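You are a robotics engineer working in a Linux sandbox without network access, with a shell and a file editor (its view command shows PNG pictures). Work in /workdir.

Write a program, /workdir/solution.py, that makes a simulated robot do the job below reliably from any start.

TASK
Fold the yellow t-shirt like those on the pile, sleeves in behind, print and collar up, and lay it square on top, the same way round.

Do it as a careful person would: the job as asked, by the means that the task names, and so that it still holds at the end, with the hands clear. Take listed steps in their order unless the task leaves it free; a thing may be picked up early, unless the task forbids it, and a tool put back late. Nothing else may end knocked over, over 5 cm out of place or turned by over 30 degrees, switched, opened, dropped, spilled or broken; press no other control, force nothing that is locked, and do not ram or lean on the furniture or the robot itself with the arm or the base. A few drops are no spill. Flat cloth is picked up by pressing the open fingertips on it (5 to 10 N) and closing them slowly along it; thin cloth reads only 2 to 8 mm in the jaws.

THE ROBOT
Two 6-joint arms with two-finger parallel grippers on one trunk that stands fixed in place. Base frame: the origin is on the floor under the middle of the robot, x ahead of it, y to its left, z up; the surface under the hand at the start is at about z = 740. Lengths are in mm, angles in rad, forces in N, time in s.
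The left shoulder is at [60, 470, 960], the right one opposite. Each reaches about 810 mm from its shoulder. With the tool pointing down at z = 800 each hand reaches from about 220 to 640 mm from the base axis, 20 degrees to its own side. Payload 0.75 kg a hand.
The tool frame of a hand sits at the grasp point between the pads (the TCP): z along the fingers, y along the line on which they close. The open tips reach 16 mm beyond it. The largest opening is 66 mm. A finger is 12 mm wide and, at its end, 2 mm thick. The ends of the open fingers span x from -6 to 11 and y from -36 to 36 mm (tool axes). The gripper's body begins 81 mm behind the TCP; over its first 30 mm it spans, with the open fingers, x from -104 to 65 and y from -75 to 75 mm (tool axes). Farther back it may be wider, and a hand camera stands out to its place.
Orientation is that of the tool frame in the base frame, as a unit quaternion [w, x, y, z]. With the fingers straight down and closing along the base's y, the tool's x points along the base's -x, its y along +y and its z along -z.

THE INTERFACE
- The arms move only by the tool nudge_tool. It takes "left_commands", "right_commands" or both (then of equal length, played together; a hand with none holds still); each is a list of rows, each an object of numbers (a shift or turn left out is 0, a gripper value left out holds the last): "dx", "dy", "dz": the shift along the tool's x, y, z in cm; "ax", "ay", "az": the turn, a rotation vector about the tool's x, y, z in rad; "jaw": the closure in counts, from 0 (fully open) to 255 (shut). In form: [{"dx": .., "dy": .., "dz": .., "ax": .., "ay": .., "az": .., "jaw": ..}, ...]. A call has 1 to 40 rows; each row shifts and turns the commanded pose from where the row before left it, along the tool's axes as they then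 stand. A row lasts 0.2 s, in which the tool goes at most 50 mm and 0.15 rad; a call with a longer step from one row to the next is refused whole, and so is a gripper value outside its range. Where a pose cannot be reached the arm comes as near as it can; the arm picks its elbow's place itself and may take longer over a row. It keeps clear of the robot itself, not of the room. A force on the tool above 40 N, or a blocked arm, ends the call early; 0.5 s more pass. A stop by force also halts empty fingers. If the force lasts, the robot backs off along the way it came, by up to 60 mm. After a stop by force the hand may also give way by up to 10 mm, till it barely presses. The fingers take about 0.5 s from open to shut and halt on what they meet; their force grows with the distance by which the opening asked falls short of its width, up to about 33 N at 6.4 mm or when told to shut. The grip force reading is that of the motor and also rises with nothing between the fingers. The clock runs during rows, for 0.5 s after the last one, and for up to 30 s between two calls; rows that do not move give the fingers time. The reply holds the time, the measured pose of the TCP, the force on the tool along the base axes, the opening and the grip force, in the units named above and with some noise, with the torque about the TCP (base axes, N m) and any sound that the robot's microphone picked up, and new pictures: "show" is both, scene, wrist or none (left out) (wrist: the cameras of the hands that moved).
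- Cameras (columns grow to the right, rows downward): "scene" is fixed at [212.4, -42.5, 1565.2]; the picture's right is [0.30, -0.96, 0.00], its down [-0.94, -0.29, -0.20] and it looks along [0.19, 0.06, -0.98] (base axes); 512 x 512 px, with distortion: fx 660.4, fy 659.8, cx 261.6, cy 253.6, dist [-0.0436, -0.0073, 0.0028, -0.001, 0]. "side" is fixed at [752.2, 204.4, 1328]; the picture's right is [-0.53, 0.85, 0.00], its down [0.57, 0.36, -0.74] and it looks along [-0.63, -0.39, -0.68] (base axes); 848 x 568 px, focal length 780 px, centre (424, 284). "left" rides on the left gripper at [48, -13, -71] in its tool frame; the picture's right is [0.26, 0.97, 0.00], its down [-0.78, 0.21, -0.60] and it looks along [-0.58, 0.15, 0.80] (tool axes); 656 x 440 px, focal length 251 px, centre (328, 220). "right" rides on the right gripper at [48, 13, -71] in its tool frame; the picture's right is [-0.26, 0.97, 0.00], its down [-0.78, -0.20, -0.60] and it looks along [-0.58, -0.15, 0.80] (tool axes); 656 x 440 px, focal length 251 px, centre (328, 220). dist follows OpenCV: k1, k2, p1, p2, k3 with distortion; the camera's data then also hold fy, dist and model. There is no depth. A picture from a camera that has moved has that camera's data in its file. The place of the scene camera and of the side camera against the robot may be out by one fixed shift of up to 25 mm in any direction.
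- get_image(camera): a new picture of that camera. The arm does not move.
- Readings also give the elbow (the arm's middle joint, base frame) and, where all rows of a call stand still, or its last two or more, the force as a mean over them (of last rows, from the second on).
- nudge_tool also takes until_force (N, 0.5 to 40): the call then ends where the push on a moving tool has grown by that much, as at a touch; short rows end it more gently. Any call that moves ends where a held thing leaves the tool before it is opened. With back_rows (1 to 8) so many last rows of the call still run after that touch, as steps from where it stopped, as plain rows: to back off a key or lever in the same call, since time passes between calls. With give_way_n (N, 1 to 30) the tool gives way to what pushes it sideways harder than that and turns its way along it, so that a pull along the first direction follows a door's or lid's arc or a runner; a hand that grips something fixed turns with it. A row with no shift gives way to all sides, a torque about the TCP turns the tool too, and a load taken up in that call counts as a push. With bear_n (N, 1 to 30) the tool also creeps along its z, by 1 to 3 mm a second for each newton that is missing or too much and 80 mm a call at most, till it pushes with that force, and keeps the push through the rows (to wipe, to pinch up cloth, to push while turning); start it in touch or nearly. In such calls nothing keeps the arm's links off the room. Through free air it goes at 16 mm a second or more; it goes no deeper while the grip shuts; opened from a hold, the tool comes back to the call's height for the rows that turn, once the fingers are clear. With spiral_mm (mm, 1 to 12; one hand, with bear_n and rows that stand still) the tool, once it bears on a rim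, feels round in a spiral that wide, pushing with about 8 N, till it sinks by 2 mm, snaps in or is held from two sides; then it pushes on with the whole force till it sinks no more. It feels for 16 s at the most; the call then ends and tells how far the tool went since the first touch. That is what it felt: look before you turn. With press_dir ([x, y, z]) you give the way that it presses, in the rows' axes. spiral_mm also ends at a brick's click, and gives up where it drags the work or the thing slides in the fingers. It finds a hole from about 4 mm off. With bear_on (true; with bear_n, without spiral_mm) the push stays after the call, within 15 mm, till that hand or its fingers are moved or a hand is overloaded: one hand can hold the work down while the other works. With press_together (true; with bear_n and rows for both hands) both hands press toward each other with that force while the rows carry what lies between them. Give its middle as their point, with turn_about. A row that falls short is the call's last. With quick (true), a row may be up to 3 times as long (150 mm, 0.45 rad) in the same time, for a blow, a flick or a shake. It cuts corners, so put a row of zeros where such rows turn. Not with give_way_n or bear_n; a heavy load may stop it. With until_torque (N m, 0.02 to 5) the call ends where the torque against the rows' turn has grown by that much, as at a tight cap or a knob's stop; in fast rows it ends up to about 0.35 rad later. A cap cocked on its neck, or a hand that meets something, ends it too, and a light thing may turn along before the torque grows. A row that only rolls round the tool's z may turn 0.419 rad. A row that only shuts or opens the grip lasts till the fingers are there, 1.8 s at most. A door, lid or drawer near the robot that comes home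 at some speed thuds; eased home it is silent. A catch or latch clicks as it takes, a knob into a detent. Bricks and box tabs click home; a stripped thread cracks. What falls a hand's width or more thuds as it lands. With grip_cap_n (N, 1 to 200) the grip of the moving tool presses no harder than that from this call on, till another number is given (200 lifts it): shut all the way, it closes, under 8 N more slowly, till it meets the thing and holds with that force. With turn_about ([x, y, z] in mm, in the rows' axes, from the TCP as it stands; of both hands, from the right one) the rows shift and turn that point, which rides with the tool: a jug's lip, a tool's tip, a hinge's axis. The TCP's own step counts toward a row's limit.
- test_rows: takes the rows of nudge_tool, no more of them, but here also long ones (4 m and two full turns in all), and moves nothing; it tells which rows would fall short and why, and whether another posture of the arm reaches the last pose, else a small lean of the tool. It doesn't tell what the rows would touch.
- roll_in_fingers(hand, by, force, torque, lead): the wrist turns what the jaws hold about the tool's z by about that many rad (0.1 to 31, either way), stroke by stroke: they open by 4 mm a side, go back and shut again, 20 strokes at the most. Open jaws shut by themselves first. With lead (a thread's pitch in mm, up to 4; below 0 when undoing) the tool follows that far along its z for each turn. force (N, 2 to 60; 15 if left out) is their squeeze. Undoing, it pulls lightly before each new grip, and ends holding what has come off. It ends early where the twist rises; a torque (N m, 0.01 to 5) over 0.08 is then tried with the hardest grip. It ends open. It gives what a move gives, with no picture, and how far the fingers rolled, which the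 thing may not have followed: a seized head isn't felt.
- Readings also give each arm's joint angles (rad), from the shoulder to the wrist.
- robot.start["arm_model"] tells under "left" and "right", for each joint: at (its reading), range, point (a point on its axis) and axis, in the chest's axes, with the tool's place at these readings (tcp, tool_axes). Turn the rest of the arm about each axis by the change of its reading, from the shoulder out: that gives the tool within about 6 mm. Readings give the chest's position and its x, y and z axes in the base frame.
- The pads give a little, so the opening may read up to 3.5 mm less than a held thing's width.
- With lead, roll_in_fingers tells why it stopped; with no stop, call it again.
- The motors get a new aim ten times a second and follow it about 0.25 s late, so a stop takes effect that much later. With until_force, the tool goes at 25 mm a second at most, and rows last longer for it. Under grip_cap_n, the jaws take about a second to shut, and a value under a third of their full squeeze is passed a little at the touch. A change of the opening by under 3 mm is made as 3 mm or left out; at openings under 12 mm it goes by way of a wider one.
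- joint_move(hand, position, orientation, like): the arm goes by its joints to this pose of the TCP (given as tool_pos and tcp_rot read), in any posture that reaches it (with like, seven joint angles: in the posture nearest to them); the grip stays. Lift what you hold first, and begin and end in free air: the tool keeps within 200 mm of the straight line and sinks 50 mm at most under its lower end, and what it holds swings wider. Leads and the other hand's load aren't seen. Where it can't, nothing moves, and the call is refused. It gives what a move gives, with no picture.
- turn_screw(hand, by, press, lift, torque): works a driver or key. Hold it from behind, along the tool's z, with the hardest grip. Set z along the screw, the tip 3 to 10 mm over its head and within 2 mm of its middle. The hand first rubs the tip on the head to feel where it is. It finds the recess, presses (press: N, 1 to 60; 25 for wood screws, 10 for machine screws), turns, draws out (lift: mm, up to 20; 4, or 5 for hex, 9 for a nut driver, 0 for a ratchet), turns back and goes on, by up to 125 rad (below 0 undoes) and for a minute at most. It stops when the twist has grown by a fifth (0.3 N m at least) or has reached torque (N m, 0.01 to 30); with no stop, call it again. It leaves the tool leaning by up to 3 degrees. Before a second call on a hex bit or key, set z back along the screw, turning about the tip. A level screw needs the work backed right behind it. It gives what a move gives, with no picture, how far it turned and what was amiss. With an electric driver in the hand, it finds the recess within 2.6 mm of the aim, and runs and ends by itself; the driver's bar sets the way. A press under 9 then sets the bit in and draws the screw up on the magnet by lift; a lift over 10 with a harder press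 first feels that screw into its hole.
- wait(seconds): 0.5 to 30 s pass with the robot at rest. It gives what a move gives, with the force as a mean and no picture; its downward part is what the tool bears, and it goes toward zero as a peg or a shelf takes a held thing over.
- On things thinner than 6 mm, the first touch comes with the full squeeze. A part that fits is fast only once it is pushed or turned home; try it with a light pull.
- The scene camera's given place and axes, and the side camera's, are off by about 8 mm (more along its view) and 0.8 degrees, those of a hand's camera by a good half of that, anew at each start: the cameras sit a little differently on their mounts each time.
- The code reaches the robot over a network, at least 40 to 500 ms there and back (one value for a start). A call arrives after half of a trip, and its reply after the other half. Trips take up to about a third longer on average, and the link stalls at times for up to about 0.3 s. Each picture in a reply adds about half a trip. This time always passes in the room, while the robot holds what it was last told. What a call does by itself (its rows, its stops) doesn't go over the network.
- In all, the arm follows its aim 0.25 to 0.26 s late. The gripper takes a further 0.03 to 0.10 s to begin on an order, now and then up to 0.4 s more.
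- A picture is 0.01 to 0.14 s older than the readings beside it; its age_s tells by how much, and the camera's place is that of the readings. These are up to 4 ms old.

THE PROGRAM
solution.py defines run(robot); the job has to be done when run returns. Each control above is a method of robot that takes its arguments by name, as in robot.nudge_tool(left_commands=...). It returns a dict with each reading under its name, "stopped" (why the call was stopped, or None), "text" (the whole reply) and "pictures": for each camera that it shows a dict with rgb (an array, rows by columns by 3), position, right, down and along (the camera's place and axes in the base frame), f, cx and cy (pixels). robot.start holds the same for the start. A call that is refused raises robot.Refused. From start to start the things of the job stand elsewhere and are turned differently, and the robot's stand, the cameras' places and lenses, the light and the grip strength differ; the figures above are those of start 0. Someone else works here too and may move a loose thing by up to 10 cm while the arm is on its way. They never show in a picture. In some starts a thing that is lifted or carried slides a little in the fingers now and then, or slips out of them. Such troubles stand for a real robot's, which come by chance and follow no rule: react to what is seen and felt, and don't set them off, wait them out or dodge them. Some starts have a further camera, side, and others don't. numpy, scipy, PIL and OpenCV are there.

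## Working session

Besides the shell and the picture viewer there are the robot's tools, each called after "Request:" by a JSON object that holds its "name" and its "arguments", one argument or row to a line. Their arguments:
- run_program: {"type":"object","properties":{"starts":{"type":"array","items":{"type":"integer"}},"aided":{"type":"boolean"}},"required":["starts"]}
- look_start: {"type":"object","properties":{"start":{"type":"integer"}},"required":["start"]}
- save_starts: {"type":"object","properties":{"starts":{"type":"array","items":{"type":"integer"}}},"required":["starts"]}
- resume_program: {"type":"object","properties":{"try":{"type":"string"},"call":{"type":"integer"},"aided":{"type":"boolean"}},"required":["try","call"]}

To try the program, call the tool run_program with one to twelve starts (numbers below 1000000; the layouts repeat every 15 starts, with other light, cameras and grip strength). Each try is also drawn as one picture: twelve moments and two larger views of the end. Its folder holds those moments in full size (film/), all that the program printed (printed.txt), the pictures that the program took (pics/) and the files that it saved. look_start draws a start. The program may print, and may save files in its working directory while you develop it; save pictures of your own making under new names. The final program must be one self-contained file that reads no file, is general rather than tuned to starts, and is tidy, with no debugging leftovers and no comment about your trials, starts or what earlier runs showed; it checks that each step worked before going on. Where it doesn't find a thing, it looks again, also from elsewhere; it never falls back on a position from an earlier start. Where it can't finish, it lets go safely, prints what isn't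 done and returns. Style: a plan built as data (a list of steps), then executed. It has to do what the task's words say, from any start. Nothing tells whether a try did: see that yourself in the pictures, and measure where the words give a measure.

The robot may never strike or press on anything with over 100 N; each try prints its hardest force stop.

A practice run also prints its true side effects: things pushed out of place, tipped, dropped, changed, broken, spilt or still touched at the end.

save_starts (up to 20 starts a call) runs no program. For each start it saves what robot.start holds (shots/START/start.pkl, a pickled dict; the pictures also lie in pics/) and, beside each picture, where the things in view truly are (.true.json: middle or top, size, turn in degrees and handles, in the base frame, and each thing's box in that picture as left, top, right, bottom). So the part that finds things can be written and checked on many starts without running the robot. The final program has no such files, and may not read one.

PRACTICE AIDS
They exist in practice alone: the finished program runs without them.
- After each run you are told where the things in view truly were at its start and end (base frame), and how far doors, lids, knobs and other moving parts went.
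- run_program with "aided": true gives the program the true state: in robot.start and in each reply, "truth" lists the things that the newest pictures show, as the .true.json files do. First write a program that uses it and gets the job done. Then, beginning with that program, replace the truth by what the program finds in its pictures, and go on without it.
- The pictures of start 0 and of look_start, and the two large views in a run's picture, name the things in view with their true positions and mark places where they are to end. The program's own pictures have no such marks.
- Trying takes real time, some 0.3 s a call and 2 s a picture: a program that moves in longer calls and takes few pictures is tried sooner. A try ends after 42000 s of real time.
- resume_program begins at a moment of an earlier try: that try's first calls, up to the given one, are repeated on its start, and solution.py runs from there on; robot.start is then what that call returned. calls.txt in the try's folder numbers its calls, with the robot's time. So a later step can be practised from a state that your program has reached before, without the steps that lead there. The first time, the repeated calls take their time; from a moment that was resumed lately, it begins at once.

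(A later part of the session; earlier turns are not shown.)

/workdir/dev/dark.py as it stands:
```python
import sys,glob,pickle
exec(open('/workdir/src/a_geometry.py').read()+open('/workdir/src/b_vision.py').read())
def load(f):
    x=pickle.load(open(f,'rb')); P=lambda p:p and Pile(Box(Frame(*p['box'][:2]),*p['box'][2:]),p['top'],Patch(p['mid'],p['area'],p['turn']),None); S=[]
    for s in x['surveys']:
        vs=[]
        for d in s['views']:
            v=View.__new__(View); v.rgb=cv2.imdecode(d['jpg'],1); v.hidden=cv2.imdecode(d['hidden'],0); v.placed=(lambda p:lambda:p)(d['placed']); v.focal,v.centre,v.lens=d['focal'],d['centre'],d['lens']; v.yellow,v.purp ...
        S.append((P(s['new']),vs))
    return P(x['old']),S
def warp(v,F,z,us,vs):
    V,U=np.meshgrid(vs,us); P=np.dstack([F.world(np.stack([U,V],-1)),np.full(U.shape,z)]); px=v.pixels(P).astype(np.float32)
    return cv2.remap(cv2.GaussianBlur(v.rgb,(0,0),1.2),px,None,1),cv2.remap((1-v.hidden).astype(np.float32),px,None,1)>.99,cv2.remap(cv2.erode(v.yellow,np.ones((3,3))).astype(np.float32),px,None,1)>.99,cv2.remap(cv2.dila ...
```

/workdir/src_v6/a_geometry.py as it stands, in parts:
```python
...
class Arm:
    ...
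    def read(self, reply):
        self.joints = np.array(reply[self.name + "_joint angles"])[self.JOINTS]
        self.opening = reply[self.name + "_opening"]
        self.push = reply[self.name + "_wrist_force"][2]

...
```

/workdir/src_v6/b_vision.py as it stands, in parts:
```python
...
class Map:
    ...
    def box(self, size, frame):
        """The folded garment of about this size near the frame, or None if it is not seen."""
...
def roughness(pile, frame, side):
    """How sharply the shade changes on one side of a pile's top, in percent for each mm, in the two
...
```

```bash
cd /workdir && ls runs/035_start364 | tr '\n' ' '; echo; cat runs/035_start*/printed.txt | cut -c1-200; tail -12 runs/035_start361/log.txt | cut -c1-200; python3 - <<'EOF'
import glob,cv2,numpy as np
rows=[]
for tag in ('back','half','end','mid|neat'):
    r=[]
    for d in sorted(glob.glob('/workdir/runs/035_start*')):
        fs=sorted(f for t in tag.split('|') for f in glob.glob(d+f'/s*_{t}.jpg'))
        im=cv2.imread(fs[-1]) if fs else np.zeros((360,360,3),np.uint8)
        if tag=='half' and fs: im=im[100:-100,100:-100]
        if tag in('end','mid|neat'): im=im[30:-30,30:-30]
        im=cv2.resize(im,(250,250),interpolation=cv2.INTER_AREA); cv2.putText(im,d[-3:]+' '+tag,(3,13),0,.45,(255,255,255),1); r.append(im)
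    rows.append(r)
rows=[r for r in rows if any(i[30:].any() for i in r)]
cv2.imwrite('/workdir/tmp/m.png',np.vstack([np.hstack(r[:6]) for r in rows]+[np.hstack(r[6:]) for r in rows]))
EOF
```

```text
calls.txt end.pkl film.png half.pkl log.txt mid.pkl printed.txt s01_turned.jpg s02_foldA.jpg s03_slid.jpg s04_foldB.jpg s05_back.jpg s06_half.jpg s07_end.jpg s08_mid.jpg s09_low.jpg solution.py 
Broke off the step 'fold the hem up to the collar': the fingers do not get hold of the cloth.
Broke off the step 'fold the hem up to the collar': the fingers do not get hold of the cloth.
Broke off the step 'fold the hem up to the collar': the fingers do not get hold of the cloth.
Broke off the step 'fold the hem up to the collar': the fingers do not get hold of the cloth.
Gave up: the step's check keeps failing. Not done: fold the hem up to the collar; look at the pile again; lay the shirt on the pile; smooth it out; leave it neat, with no crease in the print.
!! ['follow', 'follow', 'move'] stopped in row 6 (right hand): the held thing left the tool; the commanded pose is now the
Broke off the step 'fold the far side and sleeve in': the cloth slipped out of the fingers.
differs 2
#375 t=472 w=2366 attempt>free>move l [308.2  91.2 892.4 -95.2   5.5 -23.7] e[-1.4  5.9 -7.6] Fz-3.5 o30.0
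#376 t=473 w=2373 free>shift>move r [294.  -59.8 743.5  88.    9.   24.2] e[ 2.3 -6.3  6.7] Fz3.7 o1.5
#377 t=474 w=2383 attempt>free>hold r [298.4 -60.  744.6  87.6   9.5  24.4] e[ 6.7 -6.6  7.8] Fz4.3 o24.4
#378 t=477 w=2394 attempt>free>move r [290.1 -64.5 893.7  88.3   8.2  22.8] e[ -1.5 -11.   -6.3] Fz-3.5 o24.4
  box None
  box [448.9 171.   48.5]
CHECK half False (array([506.2,  12.9]), 0.8) [448.9 171.   48.5]
TRUTH half calls 389 {'centre': [507.0, 8.0, 747.0], 'top_z': 768.0, 'lies_open': 0.49} [[4.0, -4.0, 755.0], [14.0, -7.0, 749.0], [324.0, -32.0, 754.0], [333.0, 38.0, 759.0], [425.0, -14.0, 742.0]]
#390 t=487 w=2408 free>hold l [ 448.   263.8 1036.9  -90.    -1.2  -34.7] e[ 1.7  0.9 -3.1] Fz0.6 o65.9
#391 t=488 w=2408 free>move l [ 447.9  263.8 1037.8  -90.    -1.1  -34.7] e[ 1.6  0.9 -2.2] Fz1.9 o65.9
#392 t=489 w=2409 free>hold r [ 444.5 -243.2 1040.8   89.4   -0.1   33.5] e[-1.7 -6.1  0.8] Fz2.1 o65.9
#393 t=490 w=2410 free>move r [ 444.3 -243.2 1040.5   89.4   -0.2   33.5] e[-1.9 -6.2  0.5] Fz1.0 o65.9
```

View /workdir/tmp/m.png

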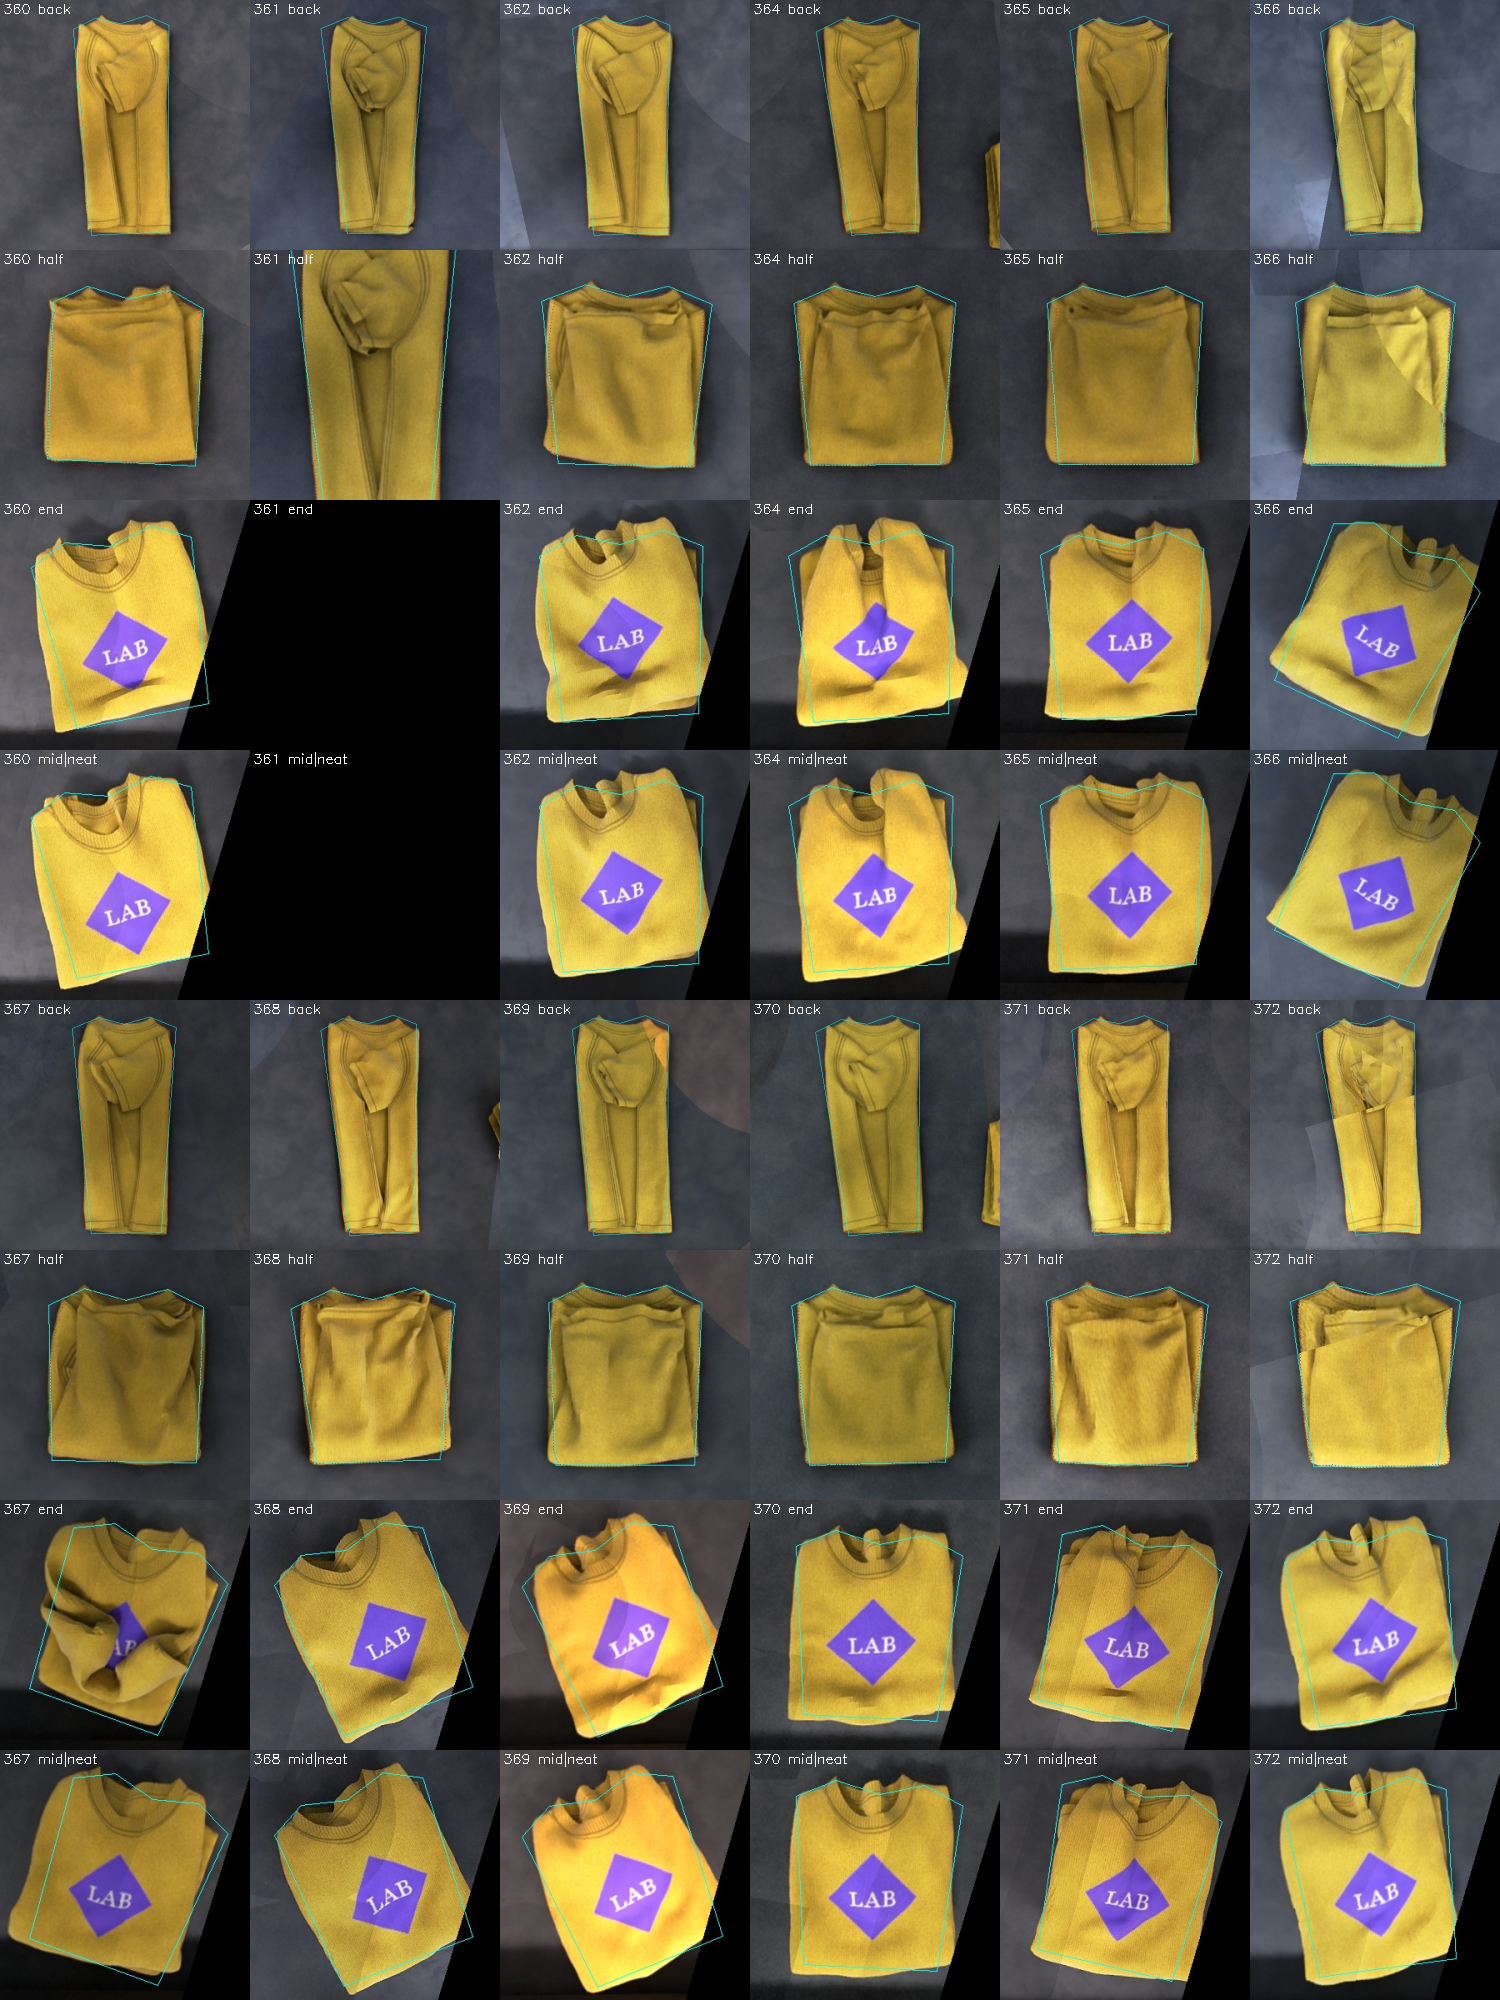

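```bash
cd /workdir && cat dev/pk.py | head -30; OMP_NUM_THREADS=1 python3 dev/warp.py 058 && cat > tmp/t6.py <<'EOF'
exec(open('/workdir/dev/dark.py').read())
for f in sorted(glob.glob('tmp/w/05[78]*.pkl'))+['tmp/w/048_549.pkl','tmp/w/044_519.pkl','tmp/w/053_548.pkl','tmp/w/048_541.pkl','tmp/w/048_551.pkl','tmp/w/042_468.pkl']:
    old,S=load(f)
    print(f[6:-4],' | '.join('%.2f L%.1f R%.1f'%(n.patch.area/old.patch.area,*[roughness(n._replace(views=vs),old.box.frame,s) for s in (1,-1)]) for n,vs in S if n))
EOF
python3 tmp/t6.py
```

```text
"""pk.py runs: the packets of unaided tries before the lift"""
import sys
exec(open('/workdir/dev/judge.py').read().split("if __name__=='__main__':\n    from")[0])
def one(d):
    s=d.split('start')[-1]; views,pv,arms,mounts,c=rebuild(d,True)
    m=Map(views,(460,20),300); b=m.box(PACKET,m.search(PACKET.polygon(),range(-20,21,4)))
    im=mosaic(views,b.frame,CLOTH+8,130); cv2.putText(im,s,(3,14),0,.5,(255,255,255),1); cv2.line(im,(134,0),(134,260),(255,255,0),1)
    return f'{s} {b.length:.0f}x{b.width:.0f} fold {b.width-b.flare/2:.0f}',cv2.resize(im,(200,200),interpolation=cv2.INTER_AREA)
from multiprocessing import Pool
cv2.setNumThreads(1)
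ds=[d for r in sys.argv[1].split(',') for d in sorted(glob.glob(f'/workdir/runs/{r}_start*'))]
with Pool(2) as p: R=p.map(one,ds)
print(' | '.join(t for t,_ in R)); ims=[i for _,i in R]
while len(ims)%8: ims.append(ims[0]*0)
cv2.imwrite('/workdir/tmp/m.png',np.vstack([np.hstack(ims[k:k+8]) for k in range(0,len(ims),8)]))
058_570:2 058_571:2 058_572:2 058_573:2 058_575:6 058_576:2 058_577:2 058_578:2 058_579:2 058_580:2
057_556 0.91 L0.5 R1.0 | 0.97 L0.9 R0.8
057_557 0.59 L1.8 R10.4 | 0.97 L0.6 R0.7
057_558 1.03 L0.6 R0.8 | 1.01 L1.1 R0.7
057_559 0.89 L1.1 R1.7 | 0.96 L0.7 R1.1
057_560 0.60 L1.4 R9.0 | 0.98 L0.4 R0.9
057_563 0.98 L0.6 R1.0 | 0.97 L1.2 R1.1
057_564 0.66 L0.6 R8.2 | 0.98 L0.5 R1.0
057_566 0.96 L0.4 R1.1 | 0.99 L0.2 R1.0
057_567 0.94 L0.5 R0.7 | 1.03 L0.5 R0.9
057_568 1.01 L0.9 R0.8 | 1.01 L1.2 R0.5
057_569 0.89 L0.4 R0.5 | 1.01 L0.4 R0.4
058_570 0.98 L0.5 R1.3 | 0.99 L0.4 R0.7
058_571 0.98 L1.4 R2.8 | 0.97 L1.0 R1.5
058_572 0.94 L4.3 R0.6 | 1.00 L2.2 R1.6
058_573 0.97 L1.6 R0.7 | 1.02 L1.7 R0.8
058_575 0.62 L2.1 R1.6 | 0.61 L3.0 R1.1 | 0.76 L5.1 R2.6 | 0.71 L3.7 R1.7 | 0.68 L4.6 R1.8 | 0.76 L4.5 R1.2
058_576 0.96 L0.9 R1.1 | 0.93 L1.0 R1.4
058_577 0.99 L0.9 R0.6 | 1.00 L1.2 R0.5
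058_578 0.94 L0.8 R0.6 | 1.01 L0.6 R0.5
058_579 0.91 L2.2 R1.4 | 0.97 L0.6 R0.5
058_580 0.92 L1.3 R0.6 | 0.95 L1.1 R0.5
048_549 0.66 L2.6 R3.5 | 0.64 L1.2 R3.6 | 0.81 L5.6 R5.5 | 0.82 L8.1 R5.6
044_519 0.25 L7.1 R12.8 | 0.66 L3.7 R0.6 | 0.83 L6.1 R3.8 | 0.79 L3.9 R3.6
053_548 0.62 L2.9 R5.5 | 0.82 L2.9 R1.1 | 0.79 L2.0 R1.5 | 0.73 L2.0 R1.6
048_541 0.51 L10.2 R3.9 | 0.86 L6.0 R0.6
048_551 0.93 L3.2 R1.6 | 0.92 L3.4 R1.8
042_468 0.46 L0.9 R8.6 | 0.95 L0.5 R6.0
```

```bash
cd /workdir; ls; cat src/d_job.py
```

```text
__pycache__
dev
mk.sh
pics
runs
shots
solution.py
src
src_v1
src_v2
src_v3
src_v4
src_v5
src_v6
start0
tmp
# ---------------------------------------------------------------- folding

FOLD_LINE = 92.0  # the sides are folded in this far from the shirt's middle line
NEAR, FAR = 1, -1  # the shirt's sides, while it lies with its collar to the robot's left
ONE_SIDE_IN = np.minimum(SHIRT, (np.inf, FOLD_LINE + 6))
# What each hand folds of a side: from and to which u, and up to which v it counts as folded in.
PARTS = {"left": (250, 400, FOLD_LINE + 40), "right": (15, 45, FOLD_LINE + 25)}
# How each hand folds its part: how far short of the mirrored place it ends, how high, its twist,
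# and how far it goes toward the hem.
Swing = namedtuple("Swing", "short rise twist drift")
SWINGS = {NEAR: {"left": Swing(63, 6, -65, 0), "right": Swing(13, 6, 0, 10)},
          FAR: {"left": Swing(51, 16, 65, 0), "right": Swing(13, 6, 0, 2)}}
# Laying the shirt down draws it to the right and turns it, so it is aimed off by this much.
AIM_ASIDE, AIM_TURN = 6.0, -3.0
# Where the laid shirt is held down, and which way it is drawn smooth from there.
TO_FOLD = [(70, 0, 180), (62, 42, 150), (62, -42, -150)]
TO_SIDES = [(145, -18, 90), (145, 18, -90)]
# How a ridge is brushed outward: where along the shirt, and from and to which height over the pile.
OUTWARD = [(130, 46, 38), (105, 37, 29)]
NEAT = 25.0    # by so much the folded shirt's size and edges may differ from the pile's
SQUARE = 10.0  # and by so much it may be turned against the pile
WHOLE = 0.86   # a print that looks smaller than this share of the one below is creased or covered
SMOOTH = 2.4   # a side that is rougher than this has a ridge


def arc(start, reach, rise, twist):
    """The path of an edge that is folded over to the place that lies reach from its start."""
    path, span, across = [], np.linalg.norm(reach), heading(reach)
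    for share in np.arange(1, 19) / 18:
        cos, sin = np.cos(np.pi * share), np.sin(np.pi * share)
        height = 0.425 * span * (0.6 * sin + 0.4 * (1 - abs(cos))) + share * rise
        tilt = -share * (start[4:] + 30 * unit(across + twist / 2))
        path.append(start + pose(reach * (1 - cos) / 2, height, twist * (1 - cos) / 2, tilt))
    return path + path[-1:]


def hem_course(end):
    """How the hem goes to the collar, as (distance along the strip, height). It first draws the
    strip nearer, so that the collar is within reach."""
    back = [(0, 20), (0, 45), (-5, 70), (-20, 95), (-40, 118), (-55, 132), (-67, 140)]
    over = [(-45, 150), (-15, 157), (15, 162), (45, 165)]
    down = [(70 + (end - 70) * np.sin(angle), 22 + 143 * np.cos(angle) * (0.75 + 0.25 * np.cos(angle)))
            for angle in np.linspace(0, np.pi / 2, 11)]
    return back + over + down + down[-1:]


def lifting_course(height):
    """How the folded shirt is lifted by its fold, as (along it, across, height, turn, dip). It is
    drawn straight until it hangs free, which keeps its sides folded in."""
    return [(0, 0, 10, 0, 10), (0, 0, 30, 0, 8), (-5, 0, 60, 0, 5), (-25, 0, 100, 0, 0), (-55, 0, 140, 0, 0),
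            (-85, 0, 175, 0, 0), (-100, 0, 205, 0, 0), (-100, -5, 215, 0, 0), (-95, -45, 230, 10, 0),
            (-50, -170, height, 50, 0)]


def laying_course(hanging):
    """How a hanging shirt is laid on the pile, as (distance short of its place, height). Its end
    is drawn in over the pile's edge; a last push from beyond its place spreads the collar."""
    down = [(hanging + 44, hanging + 25), (hanging + 44, hanging + 5)]
    slope = np.linspace((hanging + 38, hanging - 22), (-3, 20), 13)
    return [*down, *slope, (-14, 17), *np.linspace((-21, 15), (28, 14), 5), (28, 14)]


class Job:
    """What is known of the shirt and the pile, and what the plan's steps do with them."""

    def __init__(self, robot):
        self.body = Body(robot)
        self.frame = None     # where the shirt lies
        self.outline = SHIRT  # its shape
        self.box = None       # its measures, once both sides are in
        self.map = None       # how it looks, as long as nothing has touched it
        self.pile = None      # the pile as it was without the shirt
        self.laid = None      # and with the shirt on it

    # ---- looking

    def middle(self):
        return self.frame.world(middle_of(self.outline))

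    def mapped(self, views):
        found = Map(views, self.middle(), 410)
        if self.pile:
            found.known &= found.xy[..., 1] > self.pile.box.middle()[1] + 145
            found.cloth &= found.known
        return found

    def search(self, outline):
        return self.map.search(outline, self.frame.yaw + np.arange(-32, 33, 4))

    def seen_flat(self, outline):
        """Take the shirt's place from the map, if it shows the shirt's unfolded part."""
        unfolded = outline[:, 1].max() - 65
        frame, agreeing = self.map.fit(SHIRT, self.search(outline), MIDDLE, lambda uv: uv[:, 1] < unfolded)
        if agreeing < 0.6 or self.map.filled(frame.world(outline)) < 0.8:
            return False
        self.frame = frame
        return True

    def seen_folded(self, size):
        """Take the shirt's place and shape from the map, if it shows it folded to about this size."""
        box = self.map.box(size, self.search(size.polygon()))
        if not box or abs(box.length - size.length) > 35 or abs(box.width - size.width) > 35:
            return False
        self.frame, self.outline, self.box = box.frame, box.polygon(), box
        return True

    def seen_as_it_was(self):
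        return self.seen_folded(self.box) if self.box else self.seen_flat(self.outline)

    def observe(self, *shapes):
        """Which of the tests for a shape is the first to find the shirt. Looks from more places if need be."""
        views = []
        for places in (LOOK, LOOK_ROUND):
            if self.map is None or views:
                views += self.body.look(self.middle(), places)
                self.map = self.mapped(views)
            for number, seen in enumerate(shapes):
                if seen():
                    return number
        raise Trouble("the shirt is not to be seen lying in a shape that can be worked on")

    def lying_out(self, frame, side):
        """The outermost point of each hand's part of a side, where that is not folded in."""
        u, v = (frame.local(self.map.edge()) * (1, side)).T
        points = {}
        for hand, (low, high, limit) in PARTS.items():
            out = np.flatnonzero((u > low) & (u < high) & (v > limit) & (v < 320))
            if len(out) > 8:
                k = out[v[out].argmax()]
                points[hand] = frame.world((u[k], side * v[k]))
        return points

    def approach(self, goals, **options):
        """Go above the cloth and make sure that it has not been moved meanwhile. Gives the views."""
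        self.body.travel(goals, **options)
        views = {name: self.body.view(name) for name in [*goals, "scene"]}
        before, self.map = self.map, None
        if before and before.differs(views.values()):
            if before.differs(self.body.look(self.middle())):
                raise Trouble("the shirt has been moved")
            self.body.travel(goals, **options)
        return views

    def survey_pile(self, places):
        """The pile, looked for at one place after the other, or None."""
        for place in places:
            views = self.body.look(np.array(place), LOOK_AHEAD, ["right"])
            patch = Map(views, place, 300, TABLE + 60).print_patch()
            pile = patch and pile_in(views + self.body.look(patch.middle, LOOK_HIGH, ["right"]), patch.middle)
            if pile:
                return pile
        return None

    # ---- handling

    def aimed(self, grip, view, top, at_corner):
        """The grip, put right by how the cloth's edge lies in a close view. Away from a corner the
        view tells nothing about the place along the edge."""
        spot, inward = self.frame.local(grip.edge), unit(grip.inward)
        close, agreeing = Map([view], grip.edge, 170, top, step=1.0).fit(
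            self.outline, self.frame, spot, lambda uv: np.linalg.norm(uv - spot, axis=1) < (100 if at_corner else 60))
        if agreeing < 0.75:
            return grip
        if at_corner:
            return grip._replace(edge=close.world(spot), inward=grip.inward + close.yaw - self.frame.yaw)
        return grip._replace(edge=grip.edge + inward * ((close.world(spot) - grip.edge) @ inward))

    def grab(self, grips, top, at_corner=True):
        """Pinch the cloth at the grips. A hand that misses it tries again farther in, and then
        goes by the map for its place along the edge."""
        body = self.body
        for _ in range(3):
            views = self.approach({hand: body.grip_pose(hand, grip, 815) for hand, grip in grips.items()}, clear=815)
            body.pinch({hand: self.aimed(grip, views[hand], top, at_corner) for hand, grip in grips.items()}, top)
            grips = {hand: grip._replace(outside=grip.outside - 4)
                     for hand, grip in grips.items() if not body.holds(hand)}
            if not grips:
                return
            at_corner = False
            body.hold(grips, [30])
            body.shift(grips, z=50)
        raise Trouble("the fingers do not get hold of the cloth")

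    # ---- the steps, each followed by its check

    def find_shirt(self):
        """Find the flat shirt, and learn from its outline where the hands and cameras truly are."""
        body = self.body
        for place in [(440, 40), (480, 200), (480, -120)]:
            views = body.look(np.array(place))
            frame = Map(views, place, 460, step=4).search(SHIRT, range(-180, 180, 4))
            views += body.look(frame.world(MIDDLE), LOOK_ROUND)
            frame, agreeing = calibrate(views, body.arms, body.mounts, frame)
            if agreeing > 0.85:
                self.frame = frame
                return

    def shirt_is_found(self):
        return self.frame is not None

    def make_room(self):
        self.body.travel({"left": REST["left"]})

    def pile_is_found(self):
        known = [self.pile.patch.middle] if self.pile else []
        found = self.survey_pile(known + [(400, -400), (420, -600), (560, -300)])
        self.pile = found or self.pile
        return found is not None

    def goal_of(self, place):
        """The frame that a place stands for, kept clear of the pile."""
        (x, y), yaw = place.middle, place.yaw
        half_span = np.abs(Frame.placing(middle_of(self.outline), (0, 0), yaw).world(self.outline)[:, 1]).max()
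        return Frame.placing(middle_of(self.outline), (x, max(y, self.pile.box.middle()[1] + half_span + 187)), yaw)

    def stations(self, goal, pivot, spots):
        """The frames that the shirt is slid through. Pulled along the line through the hands
        before and after a wide turn, the unfolded cloth stays flat."""
        frame = self.frame
        if self.outline is not SHIRT or not 30 < abs(wrap(goal.yaw - frame.yaw)) < 150:
            return [frame, goal]
        line = unit(heading(spots["left"] - spots["right"]))
        legs = np.linalg.solve(np.c_[line @ frame.axes, line @ goal.axes], goal.world(pivot) - frame.world(pivot))
        turning = goal.world(pivot - np.clip(legs[1], -60, 0) * line)
        return [frame, Frame.placing(pivot, turning, frame.yaw), Frame.placing(pivot, turning, goal.yaw), goal]

    def slide_to(self, place):
        """Press on the shirt with both hands and slide it to the place, unless it is there.
        A hand that would be too near the beam presses farther from it."""
        if self.is_at(place):
            return
        goal, pivot = self.goal_of(place), np.array(place.pivot)
        spots = {hand: np.array(spot, float) for hand, spot in place.spots.items()}
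        for _ in range(20):
            paths = self.body.sliding_paths(self.stations(goal, pivot, spots), pivot, spots, place.top)
            cramped = [hand for hand, path in paths.items() if path[0][0] < BEAM_FACE + 27 or path[0][4] < -25]
            if not cramped:
                break
            for hand in cramped:
                spots[hand] += self.frame.axes @ (6, 0)
        self.approach({hand: shifted(path[0], z=45) for hand, path in paths.items()})
        self.body.slide(paths)
        self.frame = goal

    def is_at(self, place):
        self.observe(self.seen_as_it_was)
        goal = self.goal_of(place)
        off = np.linalg.norm(goal.world(middle_of(self.outline)) - self.middle())
        return off < 30 and abs(wrap(goal.yaw - self.frame.yaw)) < 8

    def fold_side(self, side):
        """The left hand takes the cuff and the right hand the hem's corner, and both fold them in."""
        frame, mirror, across = self.frame, np.array([1, side]), self.frame.yaw - 90 * side
        usual = {"left": Grip(frame.world((0.2 * CUFF_LOW + 0.8 * CUFF_HIGH) * mirror),
                              frame.yaw + side * (heading(CUFF_HIGH - CUFF_LOW) - 90), 10, 28, 5, -90),
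                 "right": Grip(frame.world((HEM_CORNER + (19, 0)) * mirror), across, 9, 28, 5, 90)}
        edge, grips, swings = self.map.edge(), {}, {}
        for hand, outermost in self.lying_out(frame, side).items():
            grips[hand], swings[hand] = usual[hand], SWINGS[side][hand]
            if np.linalg.norm(edge - usual[hand].edge, axis=1).min() > 25:
                grips[hand] = usual[hand]._replace(edge=outermost, inward=across)
                swings[hand] = swings[hand]._replace(short=14, twist=0)
        if not grips:
            return
        self.grab(grips, CLOTH)
        paths = {}
        for hand, (short, rise, twist, drift) in swings.items():
            span = 2 * (side * frame.local(grips[hand].edge)[1] - FOLD_LINE) - short
            reach = span * unit(across) - drift * unit(frame.yaw)
            paths[hand] = self.body.arms[hand].eased_path(arc(self.body.actual(hand), reach, rise, twist))
        self.body.carry(paths, early=11)
        self.body.let_go({hand: np.zeros(2) for hand in paths})

    def side_is_in(self, side):
        if side == NEAR:
            self.observe(lambda: self.seen_flat(ONE_SIDE_IN))
            self.outline = SHIRT if self.lying_out(self.frame, side) else ONE_SIDE_IN
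            return self.outline is ONE_SIDE_IN
        return self.observe(self.seen_as_strip, self.seen_as_it_was) == 0

    def seen_as_strip(self):
        frame = self.search(STRIP.polygon())
        return not self.lying_out(frame, FAR) and not self.lying_out(frame, NEAR) and self.seen_folded(STRIP)

    def fold_in_half(self):
        """Both hands take the hem and lay it on the collar."""
        body, strip = self.body, self.box
        u, v = strip.frame.local(self.map.edge()).T
        shoulders = v[(np.abs(u - strip.length + 50) < 25) & (np.abs(v) < strip.width / 2 + 40)]
        collar = strip.frame.world((strip.length - 50, np.percentile(shoulders, [10, 90]).mean()))
        half = max((strip.width - strip.flare) / 2 - 20, 66)
        grips = {hand: Grip(strip.frame.world((0, side * half)), strip.frame.yaw, 10, 37, 8, -90 * side, lean=24)
                 for hand, side in SIDE.items()}
        self.grab(grips, CLOTH + 1.5)
        starts = {hand: body.actual(hand) for hand in HANDS}
        between = np.mean(list(starts.values()), 0)[:2]
        course, paths = Frame(between, heading(collar - between)), {}
        for hand, start in starts.items():
            taut = (SIDE[hand] * (half + 2) - course.local(start)[1]) * course.axes[1]
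            path = [shifted(start, distance * unit(course.yaw), height)
                    + min(k / 3, 1) * pose(taut, 0, 0, -8 * unit(course.yaw))
                    for k, (distance, height) in enumerate(hem_course(strip.length - 200))]
            paths[hand] = body.arms[hand].eased_path(path)
        body.carry({hand: path[:7] for hand, path in paths.items()}, early=3, piece=7)
        body.carry({hand: path[7:] for hand, path in paths.items()})
        body.let_go({hand: 16 * unit(course.yaw) for hand in HANDS})

    def is_in_half(self):
        return self.observe(lambda: self.seen_folded(PACKET), self.seen_as_it_was) == 0

    def pile_below(self, hover):
        """The pile, shifted if its print, seen past the hanging shirt, is not where it was."""
        box, top, patch, views = self.pile
        for offset in [(0, -35), (60, -35), (0, 40)]:
            self.body.carry({"right": [self.body.arms["right"].eased(shifted(hover, offset, 10))] * 2}, step=18)
            seen = Map([self.body.view("right")], patch.middle, 170, top).print_patch()
            if seen and seen.area > 0.75 * patch.area:
                shift = seen.middle - patch.middle
                if np.linalg.norm(shift) > 25:
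                    return Pile(box._replace(frame=Frame(box.frame.origin + shift, box.frame.yaw)), top, seen, views)
                break
        return self.pile

    def lay_on_pile(self):
        """The right hand lifts the shirt by its fold, turns it round and lays it down print up."""
        body, arm = self.body, self.body.arms["right"]
        self.observe(self.seen_as_it_was)
        self.make_room()
        packet = self.box
        fold = Grip(packet.frame.world((0, -4)), packet.frame.yaw, 6, OPEN, 10, -90, scoop=24)
        self.grab({"right": fold}, CLOTH + 6.5, at_corner=False)
        start = body.actual("right")
        bite, aside = packet.frame.local(start)
        hanging, held = packet.length - bite, Frame(start, packet.frame.yaw)
        yaw = start[3] + 180 + wrap(self.pile.box.frame.yaw + AIM_TURN - packet.frame.yaw)

        def eased(hand_pose):
            return arm.eased(hand_pose, (hand_pose[3] + 90, hand_pose[3] - 90))

        def laying_path():
            box, top = self.pile.box, self.pile.top
            aim = Frame.placing((packet.length / 2 - bite, aside), box.frame.world((box.length / 2, AIM_ASIDE)),
                                box.frame.yaw + AIM_TURN)
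            room = np.linalg.norm(aim.origin - arm.shoulder[:2]) - NEAREST
            return [eased(pose(aim.world((max(distance, -room), 0)), top + 4 + height, yaw))
                    for distance, height in laying_course(hanging)]

        lift = [eased(pose(held.world((u, v)), start[2] + height, start[3] + turned, dip * unit(held.yaw + turned)))
                for u, v, height, turned, dip in lifting_course(self.pile.top + hanging + 29 - start[2])]
        body.carry({"right": lift[:4]}, step=18)
        body.carry({"right": lift[4:]}, piece=3, step=20)
        hover = laying_path()[0]
        body.carry({"right": [pose((430, min(hover[1], -260)), hover[2], (lift[-1][3] + yaw) / 2)]}, step=18)
        self.pile = self.pile_below(hover)
        path = laying_path()
        body.carry({"right": path[:1] * 2}, step=18)
        body.carry({"right": path[1:]}, piece=4, step=25)
        room = np.linalg.norm(path[-1][:2] - arm.shoulder[:2]) - NEAREST
        body.let_go({"right": -np.clip(room, 0, 35) * unit(self.pile.box.frame.yaw)})

    def look_at_laid(self):
        self.laid = self.survey_pile([self.pile.patch.middle])

    def is_on_pile(self):
        """Whether the pile has grown by a shirt with its print up."""
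        self.look_at_laid()
        if self.laid and self.laid.top > self.pile.top + 9:
            return True
        self.observe(self.seen_as_it_was)
        return False

    def on_pile(self, u, v, height):
        return np.r_[self.pile.box.frame.world((u, v)), self.pile.top + height]

    def print_shown(self):
        return self.laid.patch.area / self.pile.patch.area if self.laid else 0

    def ridged_sides(self):
        return [side for side in (1, -1) if self.laid and roughness(self.laid, self.pile.box.frame, side) > SMOOTH]

    def stretch(self, places):
        for u, v, way in places:
            self.body.stretch("right", self.on_pile(u, v, 20), self.pile.box.frame.yaw + way)

    def smooth(self):
        """Brush back the corners of the fold, in case they stand up, and draw the top flat."""
        for side in (1, -1):
            self.body.brush("right", self.on_pile(95, -25 * side, 52), self.on_pile(15, 100 * side, 42))
        self.stretch(TO_FOLD)

    def uncrease(self):
        """Draw the print out to both sides, unless it shows whole, and brush a ridge out over its side."""
        if self.print_shown() < WHOLE:
            self.stretch(TO_SIDES)
            self.look_at_laid()
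        ridged = self.ridged_sides()
        if ridged:
            for u, first, last in OUTWARD:
                for side in ridged:
                    self.body.brush("right", self.on_pile(u, 0, first), self.on_pile(u, 115 * side, last))
            self.stretch(TO_FOLD)
            self.look_at_laid()

    def is_neat(self):
        """Whether the top is smooth, the print shows whole and square, and the edges lie on those of the pile."""
        if self.ridged_sides() or self.print_shown() < WHOLE:
            return False
        old, new = self.pile, self.laid
        shift = np.abs(old.box.frame.axes @ (new.box.middle() - old.box.middle()))
        growth = np.abs([new.box.length - old.box.length, new.box.width - old.box.width])
        return max(shift + growth / 2) < NEAT and abs(wrap(new.patch.turn - old.patch.turn, 90)) < SQUARE


# ---------------------------------------------------------------- the plan

# Where the shirt's middle is slid to and how it is turned there, the spots on it that the hands
# press on, the point that it turns about, and the height of its top.
Place = namedtuple("Place", "middle yaw spots pivot top")
SIDE_ON = Place((510, 100), 90, {"right": (30, -100), "left": (355, 155)}, (210, -45), CLOTH)
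NEARER = Place((326, 150), 90, {"right": (50, 60), "left": (400, 55)}, MIDDLE, CLOTH + 3.5)
HEM_FIRST = Place((508, 9), 1, {"right": (40, -50), "left": (365, 65)}, MIDDLE, CLOTH + 5.5)

# Where a step's check fails, the plan is taken up again back steps earlier, till its goes are spent.
Step = namedtuple("Step", "what act check args back goes", defaults=((), 0, 4))
PLAN = [
    Step("find the shirt", Job.find_shirt, Job.shirt_is_found),
    Step("find the pile", Job.make_room, Job.pile_is_found),
    Step("turn the shirt side-on", Job.slide_to, Job.is_at, (SIDE_ON,)),
    Step("fold the near side and sleeve in", Job.fold_side, Job.side_is_in, (NEAR,), back=1),
    Step("draw the shirt nearer", Job.slide_to, Job.is_at, (NEARER,)),
    Step("fold the far side and sleeve in", Job.fold_side, Job.side_is_in, (FAR,), back=1),
    Step("turn the hem to the robot", Job.slide_to, Job.is_at, (HEM_FIRST,)),
    Step("fold the hem up to the collar", Job.fold_in_half, Job.is_in_half, back=1),
    Step("look at the pile again", Job.make_room, Job.pile_is_found),
    Step("lay the shirt on the pile", Job.lay_on_pile, Job.is_on_pile, back=1),
    Step("smooth it out", Job.smooth, Job.is_on_pile, goes=1),
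    Step("leave it neat, with no ridge or crease", Job.uncrease, Job.is_neat, goes=2),
]


def attempt(job, step):
    """One go at a step. Its check looks at what has come of it, even if it broke off."""
    try:
        step.act(job, *step.args)
    except Trouble as trouble:
        print(f"Broke off the step '{step.what}': {trouble}.")
        job.map = None
        job.body.free()
    return step.check(job, *step.args)


def run(robot):
    job, index, failures = Job(robot), 0, Counter()
    try:
        while index < len(PLAN):
            if attempt(job, PLAN[index]):
                index += 1
                continue
            failures[index] += 1
            if failures[index] == PLAN[index].goes:
                raise Trouble("the step's check keeps failing")
            index -= PLAN[index].back
    except Exception as trouble:  # whatever it is, the hands still have to let go
        print(f"Gave up: {trouble}. Not done: " + "; ".join(step.what for step in PLAN[index:]) + ".")
    try:
        job.body.free()
        job.body.travel(REST)
    except Trouble as trouble:
        print(f"The hands are not back at rest: {trouble}.")
```

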